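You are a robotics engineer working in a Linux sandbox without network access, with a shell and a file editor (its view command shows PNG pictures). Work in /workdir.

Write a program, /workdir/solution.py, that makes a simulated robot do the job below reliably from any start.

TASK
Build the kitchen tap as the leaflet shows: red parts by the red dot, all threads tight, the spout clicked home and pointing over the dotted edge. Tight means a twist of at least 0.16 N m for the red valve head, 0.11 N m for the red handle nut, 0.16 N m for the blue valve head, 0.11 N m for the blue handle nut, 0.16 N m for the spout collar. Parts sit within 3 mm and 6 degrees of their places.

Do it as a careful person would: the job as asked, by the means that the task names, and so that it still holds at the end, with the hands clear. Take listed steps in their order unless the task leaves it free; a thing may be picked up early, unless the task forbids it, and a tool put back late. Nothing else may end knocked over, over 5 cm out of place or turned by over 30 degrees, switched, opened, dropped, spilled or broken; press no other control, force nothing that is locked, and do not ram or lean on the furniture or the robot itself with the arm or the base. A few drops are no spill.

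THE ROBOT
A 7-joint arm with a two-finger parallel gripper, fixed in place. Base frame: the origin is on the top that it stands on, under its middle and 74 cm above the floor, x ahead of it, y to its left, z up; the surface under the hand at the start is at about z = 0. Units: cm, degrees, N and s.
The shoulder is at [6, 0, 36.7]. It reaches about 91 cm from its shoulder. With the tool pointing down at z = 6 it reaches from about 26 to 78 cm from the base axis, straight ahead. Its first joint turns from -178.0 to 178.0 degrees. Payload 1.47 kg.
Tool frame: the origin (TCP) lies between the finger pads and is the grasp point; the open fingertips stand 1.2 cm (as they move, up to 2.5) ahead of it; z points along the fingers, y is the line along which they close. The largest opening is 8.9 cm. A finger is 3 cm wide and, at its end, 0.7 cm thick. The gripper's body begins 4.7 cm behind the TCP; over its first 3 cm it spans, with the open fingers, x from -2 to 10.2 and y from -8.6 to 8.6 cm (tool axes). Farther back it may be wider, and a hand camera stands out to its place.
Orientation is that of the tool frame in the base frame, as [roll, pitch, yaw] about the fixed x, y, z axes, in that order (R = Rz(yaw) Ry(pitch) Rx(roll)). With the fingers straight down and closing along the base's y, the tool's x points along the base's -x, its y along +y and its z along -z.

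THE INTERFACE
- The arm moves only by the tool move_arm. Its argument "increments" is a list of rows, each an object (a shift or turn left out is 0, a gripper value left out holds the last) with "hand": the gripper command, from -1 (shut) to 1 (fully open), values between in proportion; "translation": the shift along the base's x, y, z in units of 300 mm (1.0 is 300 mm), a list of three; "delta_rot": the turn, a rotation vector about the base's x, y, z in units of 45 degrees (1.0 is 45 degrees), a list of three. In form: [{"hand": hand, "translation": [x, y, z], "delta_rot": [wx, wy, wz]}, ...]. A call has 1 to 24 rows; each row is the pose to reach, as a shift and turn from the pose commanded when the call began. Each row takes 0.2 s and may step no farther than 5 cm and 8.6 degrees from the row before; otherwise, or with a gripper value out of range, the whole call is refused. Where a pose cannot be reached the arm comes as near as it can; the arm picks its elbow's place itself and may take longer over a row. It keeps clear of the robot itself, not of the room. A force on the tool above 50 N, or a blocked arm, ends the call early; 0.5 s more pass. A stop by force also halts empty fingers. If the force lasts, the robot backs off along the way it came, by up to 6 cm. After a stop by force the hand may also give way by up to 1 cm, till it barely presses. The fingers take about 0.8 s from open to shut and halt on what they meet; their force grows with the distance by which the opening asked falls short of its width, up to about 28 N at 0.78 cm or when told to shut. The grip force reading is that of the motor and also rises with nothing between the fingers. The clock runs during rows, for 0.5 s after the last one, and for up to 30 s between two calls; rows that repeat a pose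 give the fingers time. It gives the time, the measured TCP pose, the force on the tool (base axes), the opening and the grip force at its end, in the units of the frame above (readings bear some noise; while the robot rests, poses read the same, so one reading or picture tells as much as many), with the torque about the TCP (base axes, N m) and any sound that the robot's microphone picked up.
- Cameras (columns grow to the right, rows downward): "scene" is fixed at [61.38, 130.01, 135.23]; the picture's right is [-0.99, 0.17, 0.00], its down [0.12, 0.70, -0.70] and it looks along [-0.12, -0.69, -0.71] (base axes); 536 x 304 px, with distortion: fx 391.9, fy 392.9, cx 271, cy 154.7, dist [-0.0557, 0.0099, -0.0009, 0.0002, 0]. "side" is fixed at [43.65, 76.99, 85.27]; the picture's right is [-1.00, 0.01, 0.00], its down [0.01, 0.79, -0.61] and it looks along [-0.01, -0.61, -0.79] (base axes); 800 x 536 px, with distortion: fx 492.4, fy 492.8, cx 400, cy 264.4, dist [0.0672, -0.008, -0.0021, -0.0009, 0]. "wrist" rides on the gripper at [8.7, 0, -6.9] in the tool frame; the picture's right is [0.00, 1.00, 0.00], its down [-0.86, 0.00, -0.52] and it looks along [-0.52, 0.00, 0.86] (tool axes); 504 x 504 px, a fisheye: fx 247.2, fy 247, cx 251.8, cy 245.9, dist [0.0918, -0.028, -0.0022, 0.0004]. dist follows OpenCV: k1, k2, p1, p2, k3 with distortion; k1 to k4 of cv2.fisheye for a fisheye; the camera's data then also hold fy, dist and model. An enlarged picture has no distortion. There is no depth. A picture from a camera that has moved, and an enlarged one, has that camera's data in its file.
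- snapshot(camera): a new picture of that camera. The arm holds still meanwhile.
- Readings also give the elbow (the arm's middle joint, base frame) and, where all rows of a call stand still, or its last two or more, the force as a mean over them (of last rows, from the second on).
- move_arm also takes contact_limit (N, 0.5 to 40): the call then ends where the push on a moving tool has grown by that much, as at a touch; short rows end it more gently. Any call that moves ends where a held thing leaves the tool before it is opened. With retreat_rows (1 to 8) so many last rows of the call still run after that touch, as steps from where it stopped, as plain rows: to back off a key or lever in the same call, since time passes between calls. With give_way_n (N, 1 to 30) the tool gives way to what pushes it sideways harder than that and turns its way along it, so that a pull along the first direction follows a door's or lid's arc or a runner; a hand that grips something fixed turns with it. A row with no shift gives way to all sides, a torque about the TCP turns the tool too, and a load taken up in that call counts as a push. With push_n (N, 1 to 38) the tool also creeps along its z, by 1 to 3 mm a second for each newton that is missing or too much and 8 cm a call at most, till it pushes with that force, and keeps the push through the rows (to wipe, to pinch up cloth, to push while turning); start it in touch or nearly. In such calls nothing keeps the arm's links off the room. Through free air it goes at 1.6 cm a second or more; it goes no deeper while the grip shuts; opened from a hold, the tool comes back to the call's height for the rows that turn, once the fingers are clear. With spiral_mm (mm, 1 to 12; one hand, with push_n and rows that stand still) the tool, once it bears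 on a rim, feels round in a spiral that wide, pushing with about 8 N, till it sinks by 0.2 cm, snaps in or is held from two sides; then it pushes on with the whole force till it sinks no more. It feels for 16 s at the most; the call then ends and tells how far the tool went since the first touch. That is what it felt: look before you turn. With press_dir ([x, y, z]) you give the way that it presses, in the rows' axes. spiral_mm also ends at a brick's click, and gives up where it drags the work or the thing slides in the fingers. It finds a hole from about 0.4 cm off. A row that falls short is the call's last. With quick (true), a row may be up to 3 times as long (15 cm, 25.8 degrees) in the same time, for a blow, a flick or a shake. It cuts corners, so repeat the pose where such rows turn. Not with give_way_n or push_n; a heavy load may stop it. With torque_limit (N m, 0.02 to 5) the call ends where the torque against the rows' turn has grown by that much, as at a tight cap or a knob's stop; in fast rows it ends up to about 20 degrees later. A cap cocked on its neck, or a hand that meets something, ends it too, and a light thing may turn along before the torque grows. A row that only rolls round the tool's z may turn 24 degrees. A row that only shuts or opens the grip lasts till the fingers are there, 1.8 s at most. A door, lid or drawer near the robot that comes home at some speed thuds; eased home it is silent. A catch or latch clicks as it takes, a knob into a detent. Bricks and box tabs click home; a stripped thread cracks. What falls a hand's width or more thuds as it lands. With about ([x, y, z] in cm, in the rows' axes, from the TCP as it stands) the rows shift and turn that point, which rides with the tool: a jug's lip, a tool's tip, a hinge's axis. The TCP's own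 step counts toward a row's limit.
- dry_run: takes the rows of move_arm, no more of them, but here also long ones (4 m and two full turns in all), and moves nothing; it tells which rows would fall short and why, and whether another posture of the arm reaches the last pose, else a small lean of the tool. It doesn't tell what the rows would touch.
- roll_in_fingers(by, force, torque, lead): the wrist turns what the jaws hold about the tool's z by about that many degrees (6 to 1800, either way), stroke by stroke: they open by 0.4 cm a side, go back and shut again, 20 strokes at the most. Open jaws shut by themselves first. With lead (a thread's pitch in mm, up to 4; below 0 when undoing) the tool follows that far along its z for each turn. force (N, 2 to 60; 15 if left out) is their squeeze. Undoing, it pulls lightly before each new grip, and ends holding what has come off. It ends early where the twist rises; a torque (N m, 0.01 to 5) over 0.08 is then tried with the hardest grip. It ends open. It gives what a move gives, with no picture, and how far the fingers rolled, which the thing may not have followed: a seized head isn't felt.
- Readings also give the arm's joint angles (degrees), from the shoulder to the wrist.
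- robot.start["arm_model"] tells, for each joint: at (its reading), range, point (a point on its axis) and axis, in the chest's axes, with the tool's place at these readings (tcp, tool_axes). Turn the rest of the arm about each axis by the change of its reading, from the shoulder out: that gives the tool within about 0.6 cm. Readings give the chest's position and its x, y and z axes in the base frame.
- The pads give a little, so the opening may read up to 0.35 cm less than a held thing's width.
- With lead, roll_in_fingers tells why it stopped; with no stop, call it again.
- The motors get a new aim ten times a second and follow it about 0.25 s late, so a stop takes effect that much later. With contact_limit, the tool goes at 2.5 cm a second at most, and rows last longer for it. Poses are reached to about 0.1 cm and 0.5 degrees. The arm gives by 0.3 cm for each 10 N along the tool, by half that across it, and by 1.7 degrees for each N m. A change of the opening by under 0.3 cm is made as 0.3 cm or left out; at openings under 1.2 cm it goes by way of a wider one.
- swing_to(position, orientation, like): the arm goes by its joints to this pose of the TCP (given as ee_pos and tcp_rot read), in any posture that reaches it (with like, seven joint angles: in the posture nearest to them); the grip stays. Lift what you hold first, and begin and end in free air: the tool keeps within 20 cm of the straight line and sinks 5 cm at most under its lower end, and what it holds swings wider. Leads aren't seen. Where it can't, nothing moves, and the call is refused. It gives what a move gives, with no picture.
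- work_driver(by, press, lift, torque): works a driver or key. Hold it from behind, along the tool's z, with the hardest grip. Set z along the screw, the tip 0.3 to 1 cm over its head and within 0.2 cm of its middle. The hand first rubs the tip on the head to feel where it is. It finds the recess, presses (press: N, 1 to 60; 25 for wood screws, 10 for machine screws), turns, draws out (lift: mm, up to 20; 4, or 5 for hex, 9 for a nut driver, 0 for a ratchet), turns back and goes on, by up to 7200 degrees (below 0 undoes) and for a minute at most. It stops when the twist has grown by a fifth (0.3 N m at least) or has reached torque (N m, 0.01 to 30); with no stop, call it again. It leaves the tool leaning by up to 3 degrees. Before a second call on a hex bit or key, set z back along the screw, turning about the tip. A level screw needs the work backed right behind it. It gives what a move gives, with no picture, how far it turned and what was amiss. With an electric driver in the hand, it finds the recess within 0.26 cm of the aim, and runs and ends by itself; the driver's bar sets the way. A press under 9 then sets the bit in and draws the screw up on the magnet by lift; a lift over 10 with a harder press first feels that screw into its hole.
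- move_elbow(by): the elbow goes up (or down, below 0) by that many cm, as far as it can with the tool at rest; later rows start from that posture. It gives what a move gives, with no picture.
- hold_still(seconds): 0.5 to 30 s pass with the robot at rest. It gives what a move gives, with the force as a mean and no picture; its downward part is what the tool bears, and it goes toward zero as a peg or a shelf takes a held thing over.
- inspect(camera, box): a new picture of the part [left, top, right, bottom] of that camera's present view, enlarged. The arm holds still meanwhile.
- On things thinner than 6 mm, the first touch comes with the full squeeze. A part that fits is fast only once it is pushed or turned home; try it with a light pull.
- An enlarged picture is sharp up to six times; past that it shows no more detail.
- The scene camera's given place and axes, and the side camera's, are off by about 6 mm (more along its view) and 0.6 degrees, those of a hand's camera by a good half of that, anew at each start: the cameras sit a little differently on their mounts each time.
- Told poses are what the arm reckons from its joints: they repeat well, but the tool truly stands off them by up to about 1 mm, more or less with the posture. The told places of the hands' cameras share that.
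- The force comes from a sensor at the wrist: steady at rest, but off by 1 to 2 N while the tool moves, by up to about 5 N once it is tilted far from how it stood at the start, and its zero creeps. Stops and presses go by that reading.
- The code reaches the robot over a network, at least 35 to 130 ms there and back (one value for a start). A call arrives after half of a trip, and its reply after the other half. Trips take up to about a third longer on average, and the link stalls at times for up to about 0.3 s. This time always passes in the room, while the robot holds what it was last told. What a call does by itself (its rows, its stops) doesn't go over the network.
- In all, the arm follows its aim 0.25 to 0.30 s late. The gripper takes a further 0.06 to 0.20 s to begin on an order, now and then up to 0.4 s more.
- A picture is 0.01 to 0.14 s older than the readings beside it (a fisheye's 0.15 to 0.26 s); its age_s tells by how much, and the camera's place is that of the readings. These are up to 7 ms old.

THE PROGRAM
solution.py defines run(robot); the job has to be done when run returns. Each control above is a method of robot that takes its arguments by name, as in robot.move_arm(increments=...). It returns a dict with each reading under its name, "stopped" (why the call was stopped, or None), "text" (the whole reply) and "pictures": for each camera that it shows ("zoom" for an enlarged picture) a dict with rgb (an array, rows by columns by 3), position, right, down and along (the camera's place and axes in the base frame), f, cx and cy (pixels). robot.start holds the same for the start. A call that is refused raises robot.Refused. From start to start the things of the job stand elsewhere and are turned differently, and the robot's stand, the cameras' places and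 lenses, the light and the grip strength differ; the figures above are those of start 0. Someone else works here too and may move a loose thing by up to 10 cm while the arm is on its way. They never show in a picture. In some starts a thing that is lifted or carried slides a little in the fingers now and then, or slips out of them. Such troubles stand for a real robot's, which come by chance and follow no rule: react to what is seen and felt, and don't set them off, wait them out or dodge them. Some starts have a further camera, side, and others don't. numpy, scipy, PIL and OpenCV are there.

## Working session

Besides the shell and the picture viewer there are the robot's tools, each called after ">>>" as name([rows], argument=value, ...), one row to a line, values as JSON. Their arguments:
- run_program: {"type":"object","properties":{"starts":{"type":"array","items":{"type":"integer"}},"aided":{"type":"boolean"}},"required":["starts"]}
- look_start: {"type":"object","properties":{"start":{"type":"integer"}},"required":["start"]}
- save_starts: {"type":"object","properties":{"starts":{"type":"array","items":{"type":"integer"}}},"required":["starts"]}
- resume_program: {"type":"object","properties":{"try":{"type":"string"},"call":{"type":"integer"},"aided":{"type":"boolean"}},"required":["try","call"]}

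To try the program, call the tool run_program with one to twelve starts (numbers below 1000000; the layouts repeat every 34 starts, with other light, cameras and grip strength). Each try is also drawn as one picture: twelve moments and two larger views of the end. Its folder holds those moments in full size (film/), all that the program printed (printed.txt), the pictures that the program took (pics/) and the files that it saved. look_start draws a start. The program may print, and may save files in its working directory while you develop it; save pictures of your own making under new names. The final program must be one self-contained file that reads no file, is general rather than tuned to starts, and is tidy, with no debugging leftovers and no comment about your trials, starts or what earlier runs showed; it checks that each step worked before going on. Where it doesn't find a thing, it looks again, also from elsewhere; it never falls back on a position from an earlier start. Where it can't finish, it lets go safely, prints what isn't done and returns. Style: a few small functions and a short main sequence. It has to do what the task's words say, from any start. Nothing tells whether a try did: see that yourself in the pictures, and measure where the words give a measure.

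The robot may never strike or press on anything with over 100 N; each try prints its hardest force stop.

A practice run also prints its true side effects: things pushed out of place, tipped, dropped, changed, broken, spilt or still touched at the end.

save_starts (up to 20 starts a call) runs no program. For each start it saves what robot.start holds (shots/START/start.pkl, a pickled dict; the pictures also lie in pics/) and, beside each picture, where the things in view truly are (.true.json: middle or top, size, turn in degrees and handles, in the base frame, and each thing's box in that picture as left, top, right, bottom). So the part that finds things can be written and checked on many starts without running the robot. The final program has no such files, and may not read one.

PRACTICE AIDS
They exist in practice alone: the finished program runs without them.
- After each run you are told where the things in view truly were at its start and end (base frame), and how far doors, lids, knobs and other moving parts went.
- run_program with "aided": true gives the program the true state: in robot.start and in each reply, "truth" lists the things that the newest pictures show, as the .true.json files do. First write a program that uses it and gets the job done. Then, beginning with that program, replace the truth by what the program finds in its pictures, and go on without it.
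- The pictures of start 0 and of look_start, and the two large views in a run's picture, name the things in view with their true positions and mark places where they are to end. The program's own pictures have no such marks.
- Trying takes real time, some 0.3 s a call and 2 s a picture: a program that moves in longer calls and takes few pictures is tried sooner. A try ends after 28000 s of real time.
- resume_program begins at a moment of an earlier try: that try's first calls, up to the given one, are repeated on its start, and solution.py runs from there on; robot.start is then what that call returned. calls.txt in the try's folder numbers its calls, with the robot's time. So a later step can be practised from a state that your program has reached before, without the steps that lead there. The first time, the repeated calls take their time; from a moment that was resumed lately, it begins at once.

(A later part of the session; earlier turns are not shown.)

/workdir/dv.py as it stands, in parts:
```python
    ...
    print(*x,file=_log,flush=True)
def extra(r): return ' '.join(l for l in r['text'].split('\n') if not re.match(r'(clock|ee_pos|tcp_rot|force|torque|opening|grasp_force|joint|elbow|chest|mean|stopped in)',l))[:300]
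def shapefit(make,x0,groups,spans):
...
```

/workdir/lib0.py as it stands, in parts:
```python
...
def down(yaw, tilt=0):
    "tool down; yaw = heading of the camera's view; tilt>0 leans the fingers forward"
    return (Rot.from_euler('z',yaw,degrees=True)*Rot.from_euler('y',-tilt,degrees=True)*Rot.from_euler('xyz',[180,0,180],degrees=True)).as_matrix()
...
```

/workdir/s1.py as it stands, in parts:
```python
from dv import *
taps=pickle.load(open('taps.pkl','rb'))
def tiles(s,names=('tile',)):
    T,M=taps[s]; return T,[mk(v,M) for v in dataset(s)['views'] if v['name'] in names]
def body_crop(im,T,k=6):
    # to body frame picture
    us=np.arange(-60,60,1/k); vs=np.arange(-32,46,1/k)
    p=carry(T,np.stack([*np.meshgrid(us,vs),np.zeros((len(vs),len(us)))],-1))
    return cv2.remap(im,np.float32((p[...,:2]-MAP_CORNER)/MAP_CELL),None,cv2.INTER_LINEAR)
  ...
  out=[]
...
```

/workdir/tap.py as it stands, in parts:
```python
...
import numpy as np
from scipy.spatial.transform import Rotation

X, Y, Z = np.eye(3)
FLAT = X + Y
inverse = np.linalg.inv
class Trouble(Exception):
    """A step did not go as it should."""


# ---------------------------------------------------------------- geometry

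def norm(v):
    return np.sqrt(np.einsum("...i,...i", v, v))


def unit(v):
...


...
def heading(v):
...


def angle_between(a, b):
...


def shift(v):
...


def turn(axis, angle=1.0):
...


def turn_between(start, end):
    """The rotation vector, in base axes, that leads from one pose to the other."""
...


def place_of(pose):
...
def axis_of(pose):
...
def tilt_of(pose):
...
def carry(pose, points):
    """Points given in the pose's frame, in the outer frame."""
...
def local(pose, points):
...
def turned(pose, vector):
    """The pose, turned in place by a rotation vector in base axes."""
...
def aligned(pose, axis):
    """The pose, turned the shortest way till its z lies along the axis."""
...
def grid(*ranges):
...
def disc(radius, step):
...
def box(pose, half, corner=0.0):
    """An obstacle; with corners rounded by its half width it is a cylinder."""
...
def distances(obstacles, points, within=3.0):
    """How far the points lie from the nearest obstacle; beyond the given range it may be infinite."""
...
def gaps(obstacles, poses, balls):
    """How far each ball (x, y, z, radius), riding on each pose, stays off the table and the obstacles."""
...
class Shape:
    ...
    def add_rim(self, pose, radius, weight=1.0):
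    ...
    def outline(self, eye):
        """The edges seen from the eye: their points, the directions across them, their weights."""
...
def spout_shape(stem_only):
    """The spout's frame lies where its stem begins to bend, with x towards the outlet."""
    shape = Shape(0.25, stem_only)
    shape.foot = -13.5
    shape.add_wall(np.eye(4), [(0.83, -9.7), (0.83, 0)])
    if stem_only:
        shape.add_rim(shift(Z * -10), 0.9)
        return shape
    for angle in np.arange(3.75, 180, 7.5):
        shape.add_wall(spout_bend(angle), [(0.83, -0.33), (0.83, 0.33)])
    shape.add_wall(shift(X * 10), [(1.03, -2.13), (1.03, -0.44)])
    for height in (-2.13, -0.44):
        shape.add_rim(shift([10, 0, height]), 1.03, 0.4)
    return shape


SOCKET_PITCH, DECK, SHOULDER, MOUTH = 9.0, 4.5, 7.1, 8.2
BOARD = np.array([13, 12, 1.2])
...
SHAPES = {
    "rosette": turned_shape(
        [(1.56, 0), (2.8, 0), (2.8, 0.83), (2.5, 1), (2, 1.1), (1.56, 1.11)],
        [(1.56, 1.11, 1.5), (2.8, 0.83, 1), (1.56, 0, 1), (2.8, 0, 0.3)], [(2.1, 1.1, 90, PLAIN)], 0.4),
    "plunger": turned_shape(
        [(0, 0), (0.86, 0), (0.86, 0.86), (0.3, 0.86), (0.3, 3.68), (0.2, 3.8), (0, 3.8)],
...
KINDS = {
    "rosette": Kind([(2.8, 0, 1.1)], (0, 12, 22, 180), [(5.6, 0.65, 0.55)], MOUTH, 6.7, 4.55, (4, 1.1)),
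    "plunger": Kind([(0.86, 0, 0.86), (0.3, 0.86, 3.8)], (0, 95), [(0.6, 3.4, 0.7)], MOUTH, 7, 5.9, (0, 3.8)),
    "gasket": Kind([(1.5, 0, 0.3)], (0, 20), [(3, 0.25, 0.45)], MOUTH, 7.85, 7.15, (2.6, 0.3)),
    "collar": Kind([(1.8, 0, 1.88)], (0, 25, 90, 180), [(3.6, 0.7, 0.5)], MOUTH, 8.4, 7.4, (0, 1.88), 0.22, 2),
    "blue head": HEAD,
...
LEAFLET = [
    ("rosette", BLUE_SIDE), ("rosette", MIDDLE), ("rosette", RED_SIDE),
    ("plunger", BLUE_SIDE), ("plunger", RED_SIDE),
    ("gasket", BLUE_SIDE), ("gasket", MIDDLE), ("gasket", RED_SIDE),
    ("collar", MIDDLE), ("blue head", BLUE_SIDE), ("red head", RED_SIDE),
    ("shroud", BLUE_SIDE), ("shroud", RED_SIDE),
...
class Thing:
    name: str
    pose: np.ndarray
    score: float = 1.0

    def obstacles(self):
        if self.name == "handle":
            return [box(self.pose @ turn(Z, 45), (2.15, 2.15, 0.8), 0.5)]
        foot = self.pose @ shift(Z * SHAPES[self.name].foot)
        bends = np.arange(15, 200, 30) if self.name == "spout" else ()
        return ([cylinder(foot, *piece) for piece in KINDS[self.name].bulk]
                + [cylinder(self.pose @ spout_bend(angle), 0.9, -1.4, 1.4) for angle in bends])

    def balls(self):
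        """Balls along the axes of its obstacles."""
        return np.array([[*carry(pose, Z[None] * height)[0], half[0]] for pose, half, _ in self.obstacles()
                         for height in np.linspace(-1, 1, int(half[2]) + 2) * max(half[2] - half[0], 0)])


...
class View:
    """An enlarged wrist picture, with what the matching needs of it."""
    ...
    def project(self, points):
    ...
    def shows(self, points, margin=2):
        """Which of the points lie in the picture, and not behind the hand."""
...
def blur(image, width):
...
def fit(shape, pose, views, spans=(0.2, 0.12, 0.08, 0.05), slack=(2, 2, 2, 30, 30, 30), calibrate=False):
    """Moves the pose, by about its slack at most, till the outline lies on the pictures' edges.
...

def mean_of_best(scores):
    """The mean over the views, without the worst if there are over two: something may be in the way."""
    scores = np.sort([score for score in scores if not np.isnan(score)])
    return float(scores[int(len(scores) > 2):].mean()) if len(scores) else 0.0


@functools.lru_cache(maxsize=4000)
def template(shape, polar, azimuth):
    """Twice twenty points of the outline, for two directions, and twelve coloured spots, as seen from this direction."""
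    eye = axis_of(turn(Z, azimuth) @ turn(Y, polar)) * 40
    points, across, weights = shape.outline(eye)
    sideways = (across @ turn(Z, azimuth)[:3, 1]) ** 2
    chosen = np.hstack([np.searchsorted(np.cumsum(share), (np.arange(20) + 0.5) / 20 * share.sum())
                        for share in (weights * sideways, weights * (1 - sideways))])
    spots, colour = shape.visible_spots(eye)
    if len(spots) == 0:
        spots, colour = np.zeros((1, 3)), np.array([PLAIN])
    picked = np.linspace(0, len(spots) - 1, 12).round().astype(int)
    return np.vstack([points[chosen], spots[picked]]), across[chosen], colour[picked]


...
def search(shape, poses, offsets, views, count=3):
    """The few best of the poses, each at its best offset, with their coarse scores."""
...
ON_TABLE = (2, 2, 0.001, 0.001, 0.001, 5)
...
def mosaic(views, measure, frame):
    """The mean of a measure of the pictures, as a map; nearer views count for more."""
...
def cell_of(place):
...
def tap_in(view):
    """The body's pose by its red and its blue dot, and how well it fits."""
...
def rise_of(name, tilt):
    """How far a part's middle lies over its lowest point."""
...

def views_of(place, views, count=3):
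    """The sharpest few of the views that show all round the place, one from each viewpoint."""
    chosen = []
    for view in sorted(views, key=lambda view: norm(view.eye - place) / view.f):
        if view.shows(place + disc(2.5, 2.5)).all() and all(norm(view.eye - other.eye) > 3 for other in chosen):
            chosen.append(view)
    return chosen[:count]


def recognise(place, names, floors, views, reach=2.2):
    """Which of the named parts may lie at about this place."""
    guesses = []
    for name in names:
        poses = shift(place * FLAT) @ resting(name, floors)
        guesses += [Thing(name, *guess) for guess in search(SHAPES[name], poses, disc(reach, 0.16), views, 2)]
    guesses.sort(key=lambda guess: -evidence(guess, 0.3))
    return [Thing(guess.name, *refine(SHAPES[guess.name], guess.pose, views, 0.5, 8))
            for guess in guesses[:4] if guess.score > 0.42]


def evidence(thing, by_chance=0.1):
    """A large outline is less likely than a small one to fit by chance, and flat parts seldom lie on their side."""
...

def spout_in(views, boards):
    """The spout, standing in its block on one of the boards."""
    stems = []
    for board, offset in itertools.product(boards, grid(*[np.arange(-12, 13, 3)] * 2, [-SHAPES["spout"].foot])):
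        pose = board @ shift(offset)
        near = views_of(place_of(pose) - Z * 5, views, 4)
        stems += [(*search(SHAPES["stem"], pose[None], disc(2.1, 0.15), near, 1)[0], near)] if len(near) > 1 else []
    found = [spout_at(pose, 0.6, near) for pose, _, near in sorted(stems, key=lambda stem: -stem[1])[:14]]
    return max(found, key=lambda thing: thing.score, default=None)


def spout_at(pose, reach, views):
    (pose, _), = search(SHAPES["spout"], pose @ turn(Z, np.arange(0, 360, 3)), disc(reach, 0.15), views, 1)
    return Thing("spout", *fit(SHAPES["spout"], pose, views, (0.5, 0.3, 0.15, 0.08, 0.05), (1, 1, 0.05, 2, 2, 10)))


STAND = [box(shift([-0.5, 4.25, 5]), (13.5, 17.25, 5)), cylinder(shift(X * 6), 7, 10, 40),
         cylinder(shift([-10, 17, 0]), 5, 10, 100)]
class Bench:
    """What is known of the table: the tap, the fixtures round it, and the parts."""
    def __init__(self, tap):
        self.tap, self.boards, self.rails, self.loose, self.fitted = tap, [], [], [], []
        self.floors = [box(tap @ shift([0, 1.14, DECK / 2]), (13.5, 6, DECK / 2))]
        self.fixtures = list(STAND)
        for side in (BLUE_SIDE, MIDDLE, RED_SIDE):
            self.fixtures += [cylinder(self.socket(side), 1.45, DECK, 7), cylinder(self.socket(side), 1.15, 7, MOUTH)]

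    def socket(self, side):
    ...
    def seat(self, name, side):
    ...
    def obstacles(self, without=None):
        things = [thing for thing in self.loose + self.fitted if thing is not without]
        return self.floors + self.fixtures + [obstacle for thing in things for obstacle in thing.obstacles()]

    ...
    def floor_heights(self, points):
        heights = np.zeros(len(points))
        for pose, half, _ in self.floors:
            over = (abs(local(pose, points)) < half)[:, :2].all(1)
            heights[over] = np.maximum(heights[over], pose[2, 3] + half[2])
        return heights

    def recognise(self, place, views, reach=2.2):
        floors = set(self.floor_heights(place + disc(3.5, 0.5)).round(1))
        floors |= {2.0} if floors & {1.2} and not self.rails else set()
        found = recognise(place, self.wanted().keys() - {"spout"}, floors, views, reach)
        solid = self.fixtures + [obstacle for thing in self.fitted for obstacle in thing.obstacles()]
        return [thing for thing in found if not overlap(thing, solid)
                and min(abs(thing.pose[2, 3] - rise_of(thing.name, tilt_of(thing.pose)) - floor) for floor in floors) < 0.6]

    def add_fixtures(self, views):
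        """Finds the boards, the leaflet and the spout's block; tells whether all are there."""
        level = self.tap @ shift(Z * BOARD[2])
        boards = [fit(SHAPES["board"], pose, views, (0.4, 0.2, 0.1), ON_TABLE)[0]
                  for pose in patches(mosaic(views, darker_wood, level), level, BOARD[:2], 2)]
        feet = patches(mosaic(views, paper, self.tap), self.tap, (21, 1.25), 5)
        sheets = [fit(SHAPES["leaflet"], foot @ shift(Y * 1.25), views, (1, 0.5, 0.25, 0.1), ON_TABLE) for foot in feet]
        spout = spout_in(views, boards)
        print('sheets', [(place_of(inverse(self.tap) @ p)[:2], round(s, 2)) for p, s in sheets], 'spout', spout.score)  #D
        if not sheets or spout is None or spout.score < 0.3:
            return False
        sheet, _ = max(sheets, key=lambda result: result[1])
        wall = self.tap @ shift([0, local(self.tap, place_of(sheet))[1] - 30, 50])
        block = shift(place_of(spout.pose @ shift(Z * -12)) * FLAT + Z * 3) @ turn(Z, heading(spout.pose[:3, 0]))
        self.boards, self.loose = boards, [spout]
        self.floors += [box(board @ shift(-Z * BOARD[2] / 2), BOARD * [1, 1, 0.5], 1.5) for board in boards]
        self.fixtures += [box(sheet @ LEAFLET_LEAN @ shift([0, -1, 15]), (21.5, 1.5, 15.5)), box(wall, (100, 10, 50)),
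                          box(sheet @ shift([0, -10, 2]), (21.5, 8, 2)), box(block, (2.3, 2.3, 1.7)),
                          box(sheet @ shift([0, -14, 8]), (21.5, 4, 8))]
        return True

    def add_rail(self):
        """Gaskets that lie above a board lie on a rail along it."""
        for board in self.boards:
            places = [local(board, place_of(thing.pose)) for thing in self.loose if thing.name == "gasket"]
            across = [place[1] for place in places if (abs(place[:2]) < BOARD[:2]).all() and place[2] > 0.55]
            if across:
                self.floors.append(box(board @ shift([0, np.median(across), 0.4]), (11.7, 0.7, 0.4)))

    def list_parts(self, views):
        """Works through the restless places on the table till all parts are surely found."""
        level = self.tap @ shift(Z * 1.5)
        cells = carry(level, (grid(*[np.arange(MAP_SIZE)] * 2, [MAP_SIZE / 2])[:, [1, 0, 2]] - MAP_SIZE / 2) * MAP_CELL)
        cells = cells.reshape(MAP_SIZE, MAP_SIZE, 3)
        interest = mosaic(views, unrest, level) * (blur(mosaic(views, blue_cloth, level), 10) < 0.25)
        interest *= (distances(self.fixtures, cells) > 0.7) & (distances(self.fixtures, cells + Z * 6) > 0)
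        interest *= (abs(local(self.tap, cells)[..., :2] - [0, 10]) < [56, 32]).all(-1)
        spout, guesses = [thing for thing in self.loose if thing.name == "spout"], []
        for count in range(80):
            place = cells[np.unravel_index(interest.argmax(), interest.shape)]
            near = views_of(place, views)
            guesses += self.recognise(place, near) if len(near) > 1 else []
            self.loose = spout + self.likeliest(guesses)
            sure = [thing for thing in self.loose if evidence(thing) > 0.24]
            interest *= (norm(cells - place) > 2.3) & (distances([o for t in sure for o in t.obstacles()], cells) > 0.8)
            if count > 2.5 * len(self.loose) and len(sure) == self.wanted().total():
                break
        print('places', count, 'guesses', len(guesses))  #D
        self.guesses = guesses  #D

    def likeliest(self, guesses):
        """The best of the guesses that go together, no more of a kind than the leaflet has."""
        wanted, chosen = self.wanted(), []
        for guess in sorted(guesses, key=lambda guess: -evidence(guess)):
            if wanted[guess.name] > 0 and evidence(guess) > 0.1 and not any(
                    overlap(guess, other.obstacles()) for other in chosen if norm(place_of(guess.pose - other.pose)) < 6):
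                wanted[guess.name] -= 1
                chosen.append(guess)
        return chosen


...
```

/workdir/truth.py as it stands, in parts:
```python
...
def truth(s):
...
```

```bash
cd /workdir && ./py - <<'E'
p='src/p4_finding.py'; s=open(p).read()
old=s[s.index('    def list_parts'):s.index('    def likeliest')]
s=s.replace(old,'''    def restless_places(self, views):
        """Places on the table where something may lie, the likeliest first."""
        level = self.tap @ shift(Z * 1.5)
        interest = mosaic(views, unrest, level) * (blur(mosaic(views, blue_cloth, level), 10) < 0.25)
        cells = grid(np.arange(-56, 56, 0.5), np.arange(-24, 44, 0.5), [0])
        places = carry(level, cells[np.argsort(-interest[cell_of(cells)])[:len(cells) // 2]])
        return places[(distances(self.fixtures, places) > 0.7) & (distances(self.fixtures, places + Z * 6) > 0)]

    def list_parts(self, views):
        """Works through the restless places till all parts are surely found."""
        places, guesses, sure = self.restless_places(views), [], []
        spout = [thing for thing in self.loose if thing.name == "spout"]
        for count in range(80):
            if len(places) == 0 or (len(sure) == self.wanted().total() and count > 2 * len(sure)):
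                break
            near = views_of(places[0] + disc(2.5, 2.5), views)
            guesses += self.recognise(places[0], near) if len(near) > 1 else []
            self.loose = spout + self.likeliest(guesses)
            sure = [thing for thing in self.loose if evidence(thing) > 0.24]
            places = places[(norm(places - places[0]) > 2.3) & (distances(obstacles_of(sure), places) > 0.8)]
        self.rails = self.rails or self.find_rails()
        say('places', count, [(t.name, local(self.tap, place_of(t.pose)).round(1).tolist(), int(tilt_of(t.pose)), round(t.score, 2)) for t in self.loose])  #D
        self.guesses = guesses  #D

''')
old=s[s.index('    def add_rail'):s.index('    def restless_places')]
s=s.replace(old,'''    def find_rails(self):
        """Gaskets that lie above a board lie on a rail along it."""
        rails = []
        for board in self.boards:
            places = [local(board, place_of(thing.pose)) for thing in self.loose if thing.name == "gasket"]
            across = [place[1] for place in places if (abs(place[:2]) < BOARD[:2]).all() and place[2] > 0.5]
            rails += [box(board @ shift([0, np.median(across), 0.4]), (11.7, 0.7, 0.4))] if across else []
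        return rails

''')
s=s.replace('''        return self.floors + self.fixtures + [obstacle for thing in things for obstacle in thing.obstacles()]''','''        return self.floors + self.rails + self.fixtures + obstacles_of(things)''')
s=s.replace("for pose, half, _ in self.floors:","for pose, half, _ in self.floors + self.rails:")
s=s.replace('''        solid = self.fixtures + [obstacle for thing in self.fitted for obstacle in thing.obstacles()]
''','''        solid = self.fixtures + obstacles_of(self.fitted)
''')
old=s[s.index('def views_of'):s.index('def recognise')]
s=s.replace(old,'''def views_of(points, views, count=3):
    """The sharpest few of the views that show the points, one from each viewpoint."""
    chosen = []
    for view in sorted(views, key=lambda view: norm(view.eye - points[0]) / view.f):
        if view.shows(points).mean() > 0.85 and all(norm(view.eye - other.eye) > 3 for other in chosen):
            chosen.append(view)
    return chosen[:count]


''')
old=s[s.index('def spout_in'):s.index('STAND = ')]
s=s.replace(old,'''def spout_in(views, boards):
    """The spout, standing in its block on one of the boards."""
    stems = []
    for board, offset in itertools.product(boards, grid(*[np.arange(-12, 13, 3)] * 2, [-SHAPES["spout"].foot])):
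        pose = board @ shift(offset)
        near = views_of(place_of(pose) + np.outer([-9, -4, 1, 6], Z), views, 4)
        stems += [(*search(SHAPES["stem"], pose[None], disc(2.1, 0.15), near, 1)[0], near)] if len(near) > 1 else []
    found = [spout_at(pose, 0.75, near) for pose, _, near in sorted(stems, key=lambda stem: -stem[1])[:16]]
    return max(found, key=lambda thing: thing.score, default=None)


def spout_at(pose, reach, views):
    (pose, _), = search(SHAPES["spout"], pose @ turn(Z, np.arange(0, 360, 3)), disc(reach, 0.15), views, 1)
    return Thing("spout", *fit(SHAPES["spout"], pose, views, (0.5, 0.3, 0.15, 0.08, 0.05), (1, 1, 0.05, 2, 2, 10)))


''')
s=s.replace("        print('sheets'","        say('sheets'")
open(p,'w').write(s)
p='src/p2_shapes.py'; s=open(p).read()
s=s.replace("        shape.add_rim(shift(Z * -10), 0.9)\n","")
s+='''

def obstacles_of(things):
    return [obstacle for thing in things for obstacle in thing.obstacles()]
'''
open(p,'w').write(s)
p='src/p3_vision.py'; s=open(p).read()
s=s.replace("(weights * sideways, weights * (1 - sideways))","(weights * (0.02 + sideways), weights * (1.02 - sideways))")
old=s[s.index('def mean_of_best'):s.index('@functools.lru_cache')]
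s=s.replace(old,'''def mean_of_best(scores):
    """The mean over the better views: in some of them something may be in the way."""
    scores = sorted((score for score in scores if not np.isnan(score)), reverse=True)
    return float(np.mean(scores[:np.clip(len(scores) - 1, 2, 3)])) if scores else 0.0


''')
open(p,'w').write(s)
E
cat > src/p5_arm.py <<'E'


# ---------------------------------------------------------------- the arm and the room it needs

FOOT, SHOULDER_JOINT = X * 6, np.array([6, 0, 36.7])
DOWN = turn(X, 180)
WIDEST = 8.9


def fingertip(opening):
    """How far the fingertips stand ahead of the TCP."""
    return np.sqrt(5.5 ** 2 - ((opening - 1.9) / 2) ** 2) - 2.98


def hand_balls(opening):
    """Balls that fill the fingers, the hand and the wrist, with a margin that grows towards the wrist."""
    pad, tip = opening / 2, fingertip(opening)
    half = np.vstack([
        grid([-1.5, -0.5, 0.5, 1.5], [pad + 0.05, pad + 0.7], [tip], [0.08]),
        grid([-0.9, 0.9], [pad + 0.65], [tip - 0.8], [0.7]),
        grid([-0.8, 0.8], [pad + 0.95], [tip - 1.8, tip - 3], [1]),
        grid([-0.5, 0.5], [pad + 1.7], [tip - 4.4], [1.5]),
        grid([0], [pad + 2.4], [-3.9], [1.9]), grid([0], [pad / 2 + 4.4], [-6.5], [2.4]),
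        grid([-0.3, 2], [1.2, 3.7], [-6.7], [2.1]), grid([0.8], [2.5], [-9, -12], [3.6]),
        grid([-4.9], [1.2], [-9.5, -11.7], [2.5]), grid([6], [0.5], [-7.8, -10.5], [2]),
        grid([9.3], [0.5], [-7.8], [2.2]), grid([0], [0], [-16, -21], [6]), grid([0], [0], [-30], [10])])
    return np.vstack([half, (half * [1, -1, 1, 1])[half[:, 1] > 0]])


def polar(pose):
    """Reach, bearing and height from the arm's foot, the tool's lean (two figures) and its twist."""
    out = place_of(pose) - FOOT
    own = turn(Z, -heading(out)) @ pose @ DOWN
    lean = unit(np.cross(Z, axis_of(own))) * tilt_of(own)[..., None]
    twist = heading((turn(-lean) @ own)[..., :3, 0])
    return np.stack([norm(out[..., :2]), heading(out), out[..., 2], lean[..., 0], lean[..., 1], twist], -1)


def from_polar(rows):
    reach, bearing, height, _, _, twist = rows.T
    out = shift(np.outer(reach, X) + np.outer(height, Z))
    return shift(FOOT) @ turn(Z, bearing) @ out @ turn(rows[:, 3:] * [1, 1, 0]) @ turn(Z, twist) @ DOWN


def effort(poses):
    """How awkward each pose is for the arm; infinite where it is surely out of reach."""
    wrist = place_of(poses) - 27 * axis_of(poses)
    near, far = norm((wrist - FOOT)[..., :2]), norm(wrist - SHOULDER_JOINT)
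    _, _, _, aside, inward, twist = np.moveaxis(polar(poses), -1, 0)
    cost = (np.maximum(21 - near, 0) / 2) ** 2 + (np.maximum(far - 68, 0) / 2) ** 2
    cost += (twist / 130) ** 4 + (twist / 200) ** 2 + (aside / 45) ** 2 + (inward / 55) ** 2
    return np.where((near > 15) & (far < 76) & (abs(twist) < 165) & (np.hypot(aside, inward) < 66), cost, np.inf)


def line(start, end, step=4.5):
    """Poses along the straight way, without the start."""
    way, spin = place_of(end) - place_of(start), turn_between(start, end)
    count = int(max(norm(way) / step, norm(spin) / min(8, 4 * step))) + 1
    return np.array([shift(way * k / count) @ turned(start, spin * k / count) for k in range(1, count + 1)])


def arch(start, end, height):
    """Poses along the way up to this height, round the arm's foot and down."""
    first, last = polar(start), polar(end)
    corners = [first, first.copy(), last.copy(), last]
    corners[1][2], corners[2][2] = max(first[2], height), max(last[2], height)
    rows = []
    for a, b in zip(corners[:-1], corners[1:]):
        reach, bearing, rise, *lean, twist = b - a
        length = norm(np.array([reach, rise, np.radians(bearing) * max(a[0], b[0])]))
        angle = np.hypot(norm(np.array(lean)), abs(bearing + twist)) + 0.3 * min(abs(bearing), abs(twist))
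        count = int(max(length / 4, angle / 6.5) + 0.99)
        rows += [a + (b - a) * k / count for k in range(1, count + 1)] + [b] * (count > 0)
    return from_polar(np.array(rows + [last]))


def backed(pose, distance):
    return pose @ shift(-Z * distance)


def free_way(start, end, obstacles, balls):
    """The lowest way that keeps clear of the obstacles, and over things that may have been moved."""
    ends = gaps(obstacles, np.array([start, end]), balls).min(0)
    margin, best = np.clip(ends - 0.1, 0, 1.5), (np.inf, None)
    for height, before, after in sorted(itertools.product(range(10, 50, 3), (0, 6, 12), (0, 6, 12)), key=sum):
        first, last = backed(start, before), backed(end, after)
        middle = arch(first, last, height)
        way = np.concatenate([line(start, first)[:before], middle, line(last, end)[:after]])
        corners = np.concatenate([[start], way])
        between = shift(np.diff(place_of(corners), axis=0) / 2) @ corners[:-1]
        low = (carry(middle, balls[:, :3])[..., 2] - balls[:, 3]).min(1) < 8
        aside = [norm((place_of(middle) - place_of(pose))[:, :2]) > 3 for pose in (first, last)]
        lack = (margin - gaps(obstacles, np.concatenate([way, between]), balls)).max() + (low & aside[0] & aside[1]).any()
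        lack += 0.7 * np.isinf(effort(middle)).any()
        if lack <= 0:
            return way
        best = min(best, (lack, way), key=lambda option: option[0])
    if best[0] > 1.4:
        raise Trouble("there is no free way for the arm")
    return best[1]


class Arm:
    """The robot's controls in terms of poses. What it holds is kept as a thing in the tool's frame."""

    def __init__(self, robot):
        self.robot, self.asked, self.mount, self.held = robot, WIDEST, np.eye(4), None
        self.note(robot.start)
        self.aim = self.pose
        self.lens = robot.start["pictures"]["wrist"]
        self.camera = inverse(self.pose) @ View(self.lens, 1, self.mount).pose

    def note(self, reply):
        self.reply, self.opening, self.force = reply, reply["opening"], np.array(reply["force"])
        self.pose = shift(reply["ee_pos"])
        self.pose[:3, :3] = Rotation.from_euler("xyz", reply["tcp_rot"], degrees=True).as_matrix()

    def rows(self, poses):
        return [{"hand": float(np.clip(2 * self.asked / WIDEST - 1, -1, 1)),
                 "translation": ((place_of(pose) - place_of(self.aim)) / 30).tolist(),
                 "delta_rot": (turn_between(self.aim, pose) / 45).tolist()} for pose in poses]

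    def follow(self, poses, **limits):
        """Moves through the poses; tells whether the arm got through them."""
        for first in range(0, len(poses), 24):
            part = poses[first:first + 24]
            self.note(self.robot.move_arm(increments=self.rows(part), **limits))
            short = self.reply["stopped"] or "out of reach" in self.reply["text"]
            self.aim = self.pose if short else part[-1]
            if short:
                say('    short', self.reply['stopped'], extra(self.reply)) if not limits else 0  #D
                return False
        return True

    def go(self, pose, step=4.5, **limits):
        return self.follow(line(self.aim, pose, step), **limits)

    def feel_to(self, pose):
        """Moves slowly; tells whether it got there without a touch."""
        return self.go(pose, 0.35, contact_limit=4)

    def travel(self, pose, obstacles):
        balls = hand_balls(self.opening)
        if not self.follow(free_way(self.aim, pose, obstacles, np.vstack([balls, self.held.balls()]) if self.held else balls)):
            raise Trouble("the arm did not get there")
        if abs(self.reply["joint angles"][2]) > 25:
            self.note(self.robot.move_elbow(by=30))
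        self.settle()

    def settle(self):
        self.note(self.robot.hold_still(seconds=0.5))

    def set_opening(self, opening):
        self.asked = opening
        self.follow([self.aim])

    def unwind(self):
        """Rolls the wrist back towards the middle of its range."""
        angle = -self.reply["joint angles"][6] - self.reply["joint angles"][2]
        self.follow(self.aim @ turn(Z, np.linspace(0, angle, int(abs(angle) / 20) + 2)[1:]))

    def can_follow(self, *stops):
        """Whether a dry run reaches all these poses, one after the other."""
        legs = [arch(a, b, 15) for a, b in zip([self.aim, *stops], stops)]
        poses = [leg[k] for leg in legs for k in np.unique(np.linspace(len(leg) - 1, 0, 24 // len(legs), dtype=int))]
        return not self.robot.dry_run(increments=self.rows(poses))["would fall short"]

    def sees(self, poses, target, within):
        """Whether, from these poses, the target lies near the picture's middle and not below the fingers."""
        camera = poses @ self.camera
        seen = np.einsum("...i,...ij", target - place_of(camera), camera[..., :3, :3])
        off = angle_between(seen, Z)
        return (off < within) & (off * unit(seen[..., :2])[..., 1] < within / 3.5)

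    def look(self, target, radius):
        """An enlarged picture of a ball round the target."""
        seen = local(self.pose @ self.camera, target)
        off = np.radians(angle_between(seen, Z))
        middle = unit(seen[:2]) * off * (1 + self.lens["dist"][0] * off ** 2 + self.lens["dist"][1] * off ** 4)
        middle = middle * self.lens["f"] + [self.lens["cx"], self.lens["cy"]]
        half = max(42, self.lens["f"] * np.arctan(radius / norm(seen)))
        size = np.array(self.lens["rgb"].shape[1::-1])
        middle = np.clip(middle, half, size - half)
        reply = self.robot.inspect(camera="wrist", box=[int(v) for v in (*(middle - half), *(middle + half))])
        balls = hand_balls(self.opening)
        hand = np.column_stack([carry(self.pose, balls[:, :3]), balls[:, 3]])[balls[:, 2] > -7]
        return View(reply["pictures"]["zoom"], norm(seen), self.mount, hand)
E
cat > src/p6_looking.py <<'E'


# ---------------------------------------------------------------- looking round

HIGH = 38


def go_high(arm, reach, bearing, twist=0):
    """Takes the hand to a place above everything on the table."""
    pose = from_polar(np.array([[np.clip(reach, 30, 60), bearing, HIGH, 0, 0, twist]]))[0]
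    if not arm.follow(arch(arm.aim, pose, HIGH)):
        raise Trouble("the arm did not get above the table")
    if abs(arm.reply["joint angles"][2]) > 25:
        arm.note(arm.robot.move_elbow(by=30))
    arm.settle()


def measure_tap(arm, tap):
    """Fits the tap, and how the camera truly sits on the hand, to close pictures from four sides."""
    decks, sockets = [], []
    for twist, lean, distance in ((0, 0, 23), (-85, 15, 21), (85, -15, 21), (0, 0, 14)):
        pose = turn(Z, polar(tap)[1] + twist) @ turn(Y, lean) @ DOWN
        eye = place_of(tap) + Z * MOUTH - pose[:3, :3] @ [-0.35, 0, 0.94] * distance
        arm.travel(shift(eye - place_of(pose @ arm.camera)) @ pose, Bench(tap).obstacles())
        arm.settle()
        decks.append(arm.look(place_of(tap) + Z * DECK, 15))
        sockets += [arm.look(place_of(Bench(tap).socket(side)) + Z * SHOULDER, 4.5) for side in (-1, 0, 1)]
    tap, _ = fit(SHAPES["deck"], tap, decks, (1, 0.7, 0.4, 0.2, 0.15), ON_TABLE, True)
    for view in sockets:
        view.pose = view.told @ inverse(decks[0].told) @ decks[0].pose
    tap, score = fit(SHAPES["sockets"], tap, sockets, (0.2, 0.15, 0.1, 0.06, 0.04, 0.04), ON_TABLE, True)
    say('tap', place_of(tap), heading(tap[:3, 0]), score)  #D
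    return tap, inverse(sockets[0].told) @ sockets[0].pose, score


def find_tap(arm):
    for reach, bearing in itertools.product((38, 55, 30), (0, 35, -35, 70, -70, 110, -110)):
        try:
            go_high(arm, reach, bearing)
            tap, score = tap_in(arm.look(place_of(arm.pose) * FLAT, 26))
            say('tap seen', score)  #D
            if score > 0.25:
                tap, mount, score = measure_tap(arm, tap)
                if score > 0.35:
                    arm.mount = mount
                    return tap
        except Trouble as trouble:
            print("Looking on for the tap:", trouble)
    raise Trouble("the tap's body is nowhere to be seen")


def overview(arm, tap, attempt, targets):
    """Pictures of the targets (place and radius) from a row of viewpoints, which differ with each attempt."""
    along, across, twist = ((0, 3, 0), (8, 14, 25), (-8, -4, -25))[attempt % 3]
    stations = carry(tap, grid(np.arange(-44, 45, 22) + along, [across], [0]))
    if norm(stations[-1] - place_of(arm.pose)) < norm(stations[0] - place_of(arm.pose)):
        stations = stations[::-1]
    views = []
    for station in stations:
        go_high(arm, norm(station - FOOT) + 2, heading(station - FOOT), twist)
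        views += [arm.look(place, radius) for place, radius in targets if arm.sees(arm.pose, place, 50)]
    return views


def survey(arm, bench):
    """Looks over the whole table and lists the loose parts anew."""
    tiles = [(place, 18) for place in carry(bench.tap, grid([-40, -14, 14, 40], [-4, 22], [0]))]
    sides = [(place, 21) for place in carry(bench.tap, grid([-32, 32], [5], [10]))]
    arm.set_opening(WIDEST)
    for _ in range(3):
        views = overview(arm, bench.tap, bench.surveys, tiles + ([] if bench.boards else sides))
        bench.surveys += 1
        keep_views(views, bench)  #D
        if bench.boards or bench.add_fixtures(views):
            return bench.list_parts(views)
    raise Trouble("the boards, the leaflet and the spout are not all to be seen")


def viewpoints(arm, target, distance, obstacles):
    """Handy poses with a free view of the target from about this distance, the best first."""
    reach, bearing = polar(shift(target))[:2]
    rows = grid(reach + np.arange(-20, 13, 4), bearing + np.degrees(np.arange(-12, 13, 4) / max(reach, 25)),
                target[2] + distance + np.array([-9, -5, 0, 6]), [0], [-15, 0, 15], [-80, -40, 0, 40, 80])
    poses = from_polar(rows[rows[:, 0] > 10])
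    rays = place_of(poses @ arm.camera) - target
    cost = effort(poses) + ((norm(rays) - distance) / 4) ** 2 + ((angle_between(rays, Z) - 28) / 15) ** 2
    cost += abs(polar(poses)[:, 5]) / 60
    order = np.argsort(np.where(arm.sees(poses, target, 35), cost, np.inf))[:500]
    poses, rays = poses[order[cost[order] < 30]], rays[order[cost[order] < 30]]
    sight = distances(obstacles, target + unit(rays)[:, None] * np.arange(4, 26)[:, None]).min(1) > 1.2
    clear = (gaps(obstacles, poses, hand_balls(WIDEST)).min(1) > 1.5) & arm.sees(poses, target, 35)
    return [*poses[clear & sight], *poses[clear & ~sight]]


def close_views(arm, bench, thing, count=2):
    """Pictures of a thing from different sides."""
    target, radius = place_of(thing.pose), 5.5
    if thing.name == "spout":
        target, radius = carry(thing.pose, np.array([[4, 0, -2]]))[0], 12
    arm.set_opening(WIDEST)
    views, tried = [], []
    for pose in viewpoints(arm, target, 14 + radius, bench.obstacles(thing)):
        ray = place_of(pose @ arm.camera) - target
        if len(views) == count or len(tried) > 12:
            break
        if (gaps(thing.obstacles(), pose, hand_balls(WIDEST)).min() > 1.5
                and all(angle_between(ray, view.eye - target) > 35 for view in views)
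                and all(norm(place_of(pose - other)) > 5 for other in tried)):
            tried.append(pose)
            if arm.can_follow(pose):
                arm.travel(pose, bench.obstacles())
                views.append(arm.look(target, radius))
    if len(views) < 2:
        raise Trouble(f"the {thing.name} cannot be seen from close by")
    return views


def examine(arm, bench, thing):
    """Looks closely at where a thing is thought to be, and notes what is there. Gives the pictures."""
    views = close_views(arm, bench, thing)
    if thing.name == "spout":
        found = [spout_at(thing.pose, 1.2, views)]
    else:
        found = bench.recognise(place_of(thing.pose), views)
    best = max(found, key=evidence, default=None)
    say('  examined', thing.name, local(bench.tap, place_of(thing.pose)), [(t.name, round(t.score, 2), int(tilt_of(t.pose)), round(norm(place_of(t.pose - thing.pose)), 2)) for t in found])  #D
    keep(views, best or thing)  #D
    if best is None or best.score < 0.25:
        bench.loose.remove(thing)
    else:
        thing.name, thing.pose, thing.score = best.name, best.pose, best.score
    return views


def find(arm, bench, name):
    """A loose part of this name, with close pictures of it. Looks over the table again if need be."""
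    for attempt in range(4):
        if attempt:
            print(f"Looking for the {name} again")
            survey(arm, bench)
        for thing in sorted(bench.loose, key=lambda thing: (thing.failures, -thing.score)):
            if thing.name == name:
                thing.failures += 1
                views = examine(arm, bench, thing)
                if thing in bench.loose and thing.name == name:
                    return thing, views
    raise Lost(f"the {name} is nowhere to be seen")
E
cat > src/p7_planning.py <<'E'


# ---------------------------------------------------------------- choosing a hold

PLAY = 1.2  # by how much the fingers open wider than what they take


@dataclasses.dataclass
class Plan:
    hold: np.ndarray  # the tool in the part's frame
    width: float
    goal: np.ndarray  # where the part is taken to
    onto_tap: bool


def holds_of(name):
    """The ways to hold a part: poses of the tool in its frame, with their widths, leans and costs."""
    spins = np.arange(45, 360, 90) if name == "handle" else np.arange(0, 360, 15)
    leans = [0, *np.outer([-1, 1], [7, 14, *range(22, 140, 8)]).ravel()]
    rows = np.array([(width, height, depth * share, offset * np.sign(lean), spin, lean, number + (1 - share) * 5)
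                     for number, (width, height, depth) in enumerate(KINDS[name].grips)
                     for share, offset, spin, lean in itertools.product((1, 0.75, 0.55, 0.35), (0, 0.45, 0.9), spins, leans)
                     if lean or not offset])
    width, height, depth, offset, spin, lean, cost = rows.T
    poses = shift(np.outer(height + SHAPES[name].foot, Z)) @ turn(Z, spin) @ turn(Y, lean) @ DOWN
    poses = poses @ shift(np.outer(offset, X) + np.outer(depth - fingertip(width), Z))
    return poses, width, lean, cost + offset ** 2


def crowding(obstacles, poses, opening, held=np.zeros((0, 4))):
    """How little room the hand has at each pose; infinite where it would touch something."""
    balls = np.vstack([hand_balls(opening), held])
    room = gaps(obstacles, poses, balls)
    wanted = np.where(balls[:, 3] > 0.1, 0.7, 0.15)
    return np.where(room.min(1) > 0.02, (np.maximum(1 - room / wanted, 0) ** 2).max(1) * 2, np.inf)


def grasps(bench, thing):
    """The holds that are in reach and have room where the thing lies: hold, width, lean and cost."""
    holds, widths, leans, costs = holds_of(thing.name)
    poses = thing.pose @ holds
    costs = costs + effort(poses) + (leans / 60) ** 2
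    order = np.argsort(costs)[:min(np.isfinite(costs).sum(), 3000)]
    near = [o for o in bench.obstacles() if distances([o], place_of(thing.pose)[None], 45)[0] < 45]
    others = [o for o in bench.obstacles(thing) if distances([o], place_of(thing.pose)[None], 45)[0] < 45]
    for obstacles, distance, play in ((others, 0, 0), (near, 0, PLAY), (near, 2, PLAY), (near, 5, PLAY)):
        costs[order] += crowding(obstacles, backed(poses[order], distance), widths[0] + play) / 2
        order = order[np.isfinite(costs[order])]
    return [(holds[k], widths[k], leans[k], costs[k]) for k in order[np.argsort(costs[order])]]


def seats(bench, name, side):
    """The poses in which a part may sit on the tap."""
    spins = {"spout": [0], "handle": range(0, 360, 90)}.get(name, range(0, 360, 15))
    return bench.seat(name, side) @ turn(Z, spins)


def stands(bench, thing):
    """Poses in which to set a part down on a board or the deck, with their costs; it rights itself from a tilt."""
    spots = [carry(board, grid(*[np.arange(-9, 10, 3)] * 2, [0])) for board in bench.boards]
    spots = np.vstack([*spots, carry(bench.tap, grid([-4.5, 4.5], [4.2], [DECK]))])
    radius = KINDS[thing.name].bulk[0][0]
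    room = distances(bench.rails + bench.fixtures + obstacles_of(t for t in bench.loose + bench.fitted if t is not thing),
                     spots + Z * 0.5, 9) - radius
    costs = effort(shift(spots + Z * 3) @ turn(Z, heading(spots - FOOT)) @ DOWN) * 3 + np.maximum(4 - room, 0)
    costs += (norm(spots - place_of(thing.pose)) + norm(spots - place_of(bench.tap))) / 30
    best = [k for k in np.argsort(costs) if room[k] > 1 and costs[k] < 12][:16]
    tilts = [0, 7, 14] + ([] if tilt_of(thing.pose) < 120 else [30, 45, 60, 75, 90])
    return spots[best], costs[best], np.array(tilts)


def best_goals(bench, thing, grasp, poses, costs):
    """Of these goals for the part, the few best for this hold, with their costs."""
    hold, width = grasp[:2]
    costs = costs + effort(poses @ hold)
    costs[gaps([], poses @ hold, hand_balls(width)).min(1) < 0.02] = np.inf
    order = np.argsort(costs)[:min(np.isfinite(costs).sum(), 60)]
    obstacles = bench.obstacles(thing)
    for distance, play in ((0, 0), (0, PLAY), (4, PLAY)):
        costs[order] += crowding(obstacles, backed(poses[order] @ hold, distance), width + play) / 2
        order = order[np.isfinite(costs[order])]
    return [(costs[k], poses[k]) for k in order[np.argsort(costs[order])][:3]]


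def plans_onto_tap(bench, thing, options, side):
    """A threaded part goes straight onto the tap only if it stands upright and is held upright."""
    kind = KINDS[thing.name]
    most_lean, most_tilt = (0, 8) if kind.twist else (60, 30)
    lift = shift(Z * (kind.caught - kind.seat) * 0.7)
    goals = seats(bench, thing.name, side)
    for grasp in [grasp for grasp in options if abs(grasp[2]) <= most_lean and tilt_of(thing.pose) < most_tilt][:60]:
        for cost, goal in best_goals(bench, thing, grasp, lift @ goals, np.zeros(len(goals))):
            yield grasp[3] + 2 * cost + abs(grasp[2]) / 10, Plan(*grasp[:2], inverse(lift) @ goal, True)


def plans_to_stand(bench, thing, options):
    spots, spot_costs, tilts = stands(bench, thing)
    rows = grid(range(len(spots)), np.arange(0, 360, 15), tilts)
    number, bearing, tilt = rows[:, 0].astype(int), rows[:, 1], rows[:, 2]
    rise = np.interp(tilt, tilts, [rise_of(thing.name, angle) for angle in tilts])
    known = {}
    for grasp in options[:600]:
        own = turn(Z, -heading(grasp[0][:3, 1]) + 90)
        key = tuple((own @ grasp[0]).round(2).ravel())
        if key not in known:
            poses = shift(spots[number] + np.outer(rise, Z)) @ turn(Z, bearing) @ turn(Y, -np.sign(grasp[2]) * tilt)
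            costs = spot_costs[number] + np.where(tilt < 20, (tilt / 8) ** 2, tilt / 5)
            known[key] = best_goals(bench, thing, (own @ grasp[0], grasp[1]), poses, costs)
        for cost, goal in known[key]:
            yield grasp[3] + cost, Plan(*grasp[:2], goal @ own, False)


def first_feasible(arm, thing, plans):
    """The cheapest plan that a dry run bears out."""
    failed = []
    for _, plan in sorted(plans, key=lambda option: option[0]):
        stops = np.array([thing.pose @ plan.hold, plan.goal @ plan.hold])
        if len(failed) < 10 and all(norm(turn_between(stops, other)).max() > 12 for other in failed):
            if arm.can_follow(*stops):
                return plan
            failed.append(stops)
    return None


def plan_for(arm, bench, thing, side):
    """How to take a part onto the tap, or else to where it can be taken anew."""
    options = grasps(bench, thing)
    plan = first_feasible(arm, thing, plans_onto_tap(bench, thing, options, side))
    if plan is None and thing.name != "spout":
        plan = first_feasible(arm, thing, plans_to_stand(bench, thing, options))
    if plan is None:
        raise Trouble(f"there is no room to take the {thing.name}")
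    return plan
E
./py - <<'E'
p='src/p1_geometry.py'; s=open(p).read()
s=s.replace('''    """A step did not go as it should."""
''','''    """A step did not go as it should."""


class Lost(Trouble):
    """A step that there is no point in trying again."""
''')
s=s.replace("from scipy.spatial.transform import Rotation\n","from scipy.spatial.transform import Rotation\nimport sys; sys.path.insert(0, '/workdir'); from dbg import say, extra, keep, keep_views, state  #D\n")
open(p,'w').write(s)
p='src/p2_shapes.py'; s=open(p).read()
s=s.replace("    score: float = 1.0\n","    score: float = 1.0\n    failures: int = 0\n")
open(p,'w').write(s)
p='src/p4_finding.py'; s=open(p).read()
s=s.replace("        self.fixtures = list(STAND)\n","        self.fixtures, self.surveys = list(STAND), 0\n")
open(p,'w').write(s)
E
cat > dbg.py <<'E'
"development logging; lines that use it are stripped from the final program"
import re,os,sys,time,pickle,numpy as np,cv2
np.set_printoptions(precision=2,suppress=True,linewidth=250,legacy='1.25')
LIVE='/runs/' in os.getcwd(); T0=time.time(); clock=[0]; count=[0]
def say(*x):
    x=[round(float(v),2) if isinstance(v,(float,np.floating)) else v for v in x]
    if LIVE:
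        with open('log.txt','a') as f: print(*x,file=f)
    elif os.environ.get('SAY'): print(*x)
def extra(r): return ' '.join(l for l in r['text'].split('\n') if not re.match(r'(clock|ee_pos|tcp_rot|force|torque|opening|grasp_force|joint|elbow|chest|mean|stopped in)',l))[:200]
def draw(view,shape,pose,size=300):
    im=(255*(view.rgb[...,::-1]/255.)**.8).astype(np.uint8); k=size/im.shape[1]; im=cv2.resize(im,(size,size),interpolation=cv2.INTER_AREA)
    p=shape.outline((view.eye-pose[:3,3])@pose[:3,:3])[0]
    for u in (view.project(p[::3]@pose[:3,:3].T+pose[:3,3])+.5)*k-.5:
        if abs(u).max()<3000: cv2.circle(im,(int(u[0]*16),int(u[1]*16)),9,(0,255,0),-1,cv2.LINE_AA,4)
    return im
def keep(views,thing,tag=''):
    if not LIVE: return
    SH=sys._getframe(1).f_globals['SHAPES']; os.makedirs('k',exist_ok=True)
    for v in views:
        im=draw(v,SH[thing.name],thing.pose); cv2.putText(im,f'{count[0]} {tag} {thing.name} {thing.score:.2f}',(2,12),0,.45,(0,0,255)); cv2.imwrite(f'k/{count[0]:03d}.jpg',im)
        pickle.dump(dict(name=thing.name,pose=thing.pose,tag=tag,v=dict(pose=v.pose,f=v.f,centre=v.centre,pixel=v.pixel,jpg=cv2.imencode('.png',v.rgb)[1],clear=np.packbits(v.clear))),open(f'k/{count[0]:03d}.pkl','wb')); count[0]+=1
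    say('   [k',count[0]-1,']')
def keep_views(views,bench):
    if LIVE: pickle.dump((bench.tap,[dict(pose=v.pose,f=v.f,centre=v.centre,pixel=v.pixel,jpg=cv2.imencode('.png',v.rgb)[1],clear=np.packbits(v.clear)) for v in views]),open(f'survey{bench.surveys}.pkl','wb'))
def state(arm,bench,tag):
    "what a resumed run needs"
    say('==',tag,'clock',arm.reply['clock'],'real',int(time.time()-T0))
    if LIVE:
        os.makedirs('st',exist_ok=True); d=dict(bench.__dict__); d.pop('guesses',0)
        for k in('loose','fitted'): d[k]=[t.__dict__ for t in d[k]]
        pickle.dump(dict(bench=d,mount=arm.mount,aim=arm.aim,asked=arm.asked,clock=arm.reply['clock']),open(f"st/{arm.reply['clock']:07.1f}.pkl",'wb'))
E
./build.sh; cat > s11.py <<'E'
from s1 import *
import tap
class FakeArm:
    def can_follow(s,*a): return True
for s in map(int,sys.argv[1:]):
    T,V=tiles(s); b=Bench(T); tr=truth(s)
    ob=pickle.load(open(f'bench{s}.pkl','rb'))
    if not ob.boards: continue
    b.boards,b.floors,b.fixtures=ob.boards,ob.floors[:3],ob.fixtures; b.loose=[Thing(t.name,t.pose) for t in ob.loose]; b.rails=b.find_rails()
    for name,side in LEAFLET:
        c=[t for t in b.loose if t.name==name]
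        if not c: b.fitted.append(Thing(name,b.seat(name,side))); continue
        t=c[0]
        if tilt_of(t.pose)<(35 if 'nut' in name else 12):
            t.pose=aligned(t.pose,Z); fl=b.floor_heights(place_of(t.pose)[None])[0]
            if name!='spout': t.pose[2,3]=fl+rise_of(name,0)
        msg=''; t0=time.time()
        for k in range(3):
            try: p=plan_for(FakeArm(),b,t,side)
            except Trouble as e: msg+=' NOPLAN'; break
            g=t.pose@p.hold; lean=angle_between(axis_of(p.hold),-Z)
            if lean>1 or not p.onto_tap: msg+=f' [{"tap" if p.onto_tap else "stand"} tilt {tilt_of(t.pose):.0f} lean {lean:.0f} pick {polar(g)[[0,3,4,5]].round()} put {polar(p.goal@p.hold)[[0,3,4,5]].round()} rest {tilt_of(p.goal):.0f} at {local(T,place_of(p.goal)).round()}]'
            if p.onto_tap: break
            t.pose=aligned(p.goal,Z) if tilt_of(p.goal)<50 else p.goal
            t.pose[2,3]=b.floor_heights(place_of(t.pose)[None])[0]+rise_of(name,tilt_of(t.pose))
        if msg or time.time()-t0>3: print(s,name,msg,round(time.time()-t0,1))
        b.loose.remove(t); b.fitted.append(Thing(name,b.seat(name,side)))
E
./py s11.py 0 11 2>&1 | sed 's/  */ /g'
```

```text
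0 blue head NOPLAN 3.1
0 red head NOPLAN 1.6
11 plunger [tap tilt 0 lean 7 pick [18. -0. 7. 0.] put [47. 0. 7. -4.] rest 0 at [-9. 0. 8.]] 1.4
11 gasket NOPLAN 0.3
11 gasket [tap tilt 0 lean 14 pick [ 14. 7. 12. -32.] put [41. -1. 14. 4.] rest 0 at [-0. 0. 7.]] 0.2
11 gasket [tap tilt 0 lean 14 pick [14. -8. 12. 33.] put [35. 2. 14. -6.] rest 0 at [ 9. -0. 7.]] 0.4
11 collar NOPLAN 0.1
11 red head NOPLAN 0.8
11 shroud [tap tilt 0 lean 7 pick [72. 0. -7. 0.] put [47. -0. -7. -4.] rest 0 at [-9. 0. 9.]] 1.5
11 shroud [stand tilt 97 lean 62 pick [ 57. -17. 34. 1.] put [ 62. -53. -33. -58.] rest 0 at [-27. -2. 4.]] 2.7
11 red nut [stand tilt 0 lean 14 pick [77. 11. -9. 50.] put [ 59. -1. -14. -4.] rest 0 at [-27. 7. 2.]] 1.4
11 spout [tap tilt 0 lean 22 pick [ 73. -18. -13. -53.] put [ 39. -21. -6. -73.] rest 0 at [-0. -0. 19.]] 0.9
```

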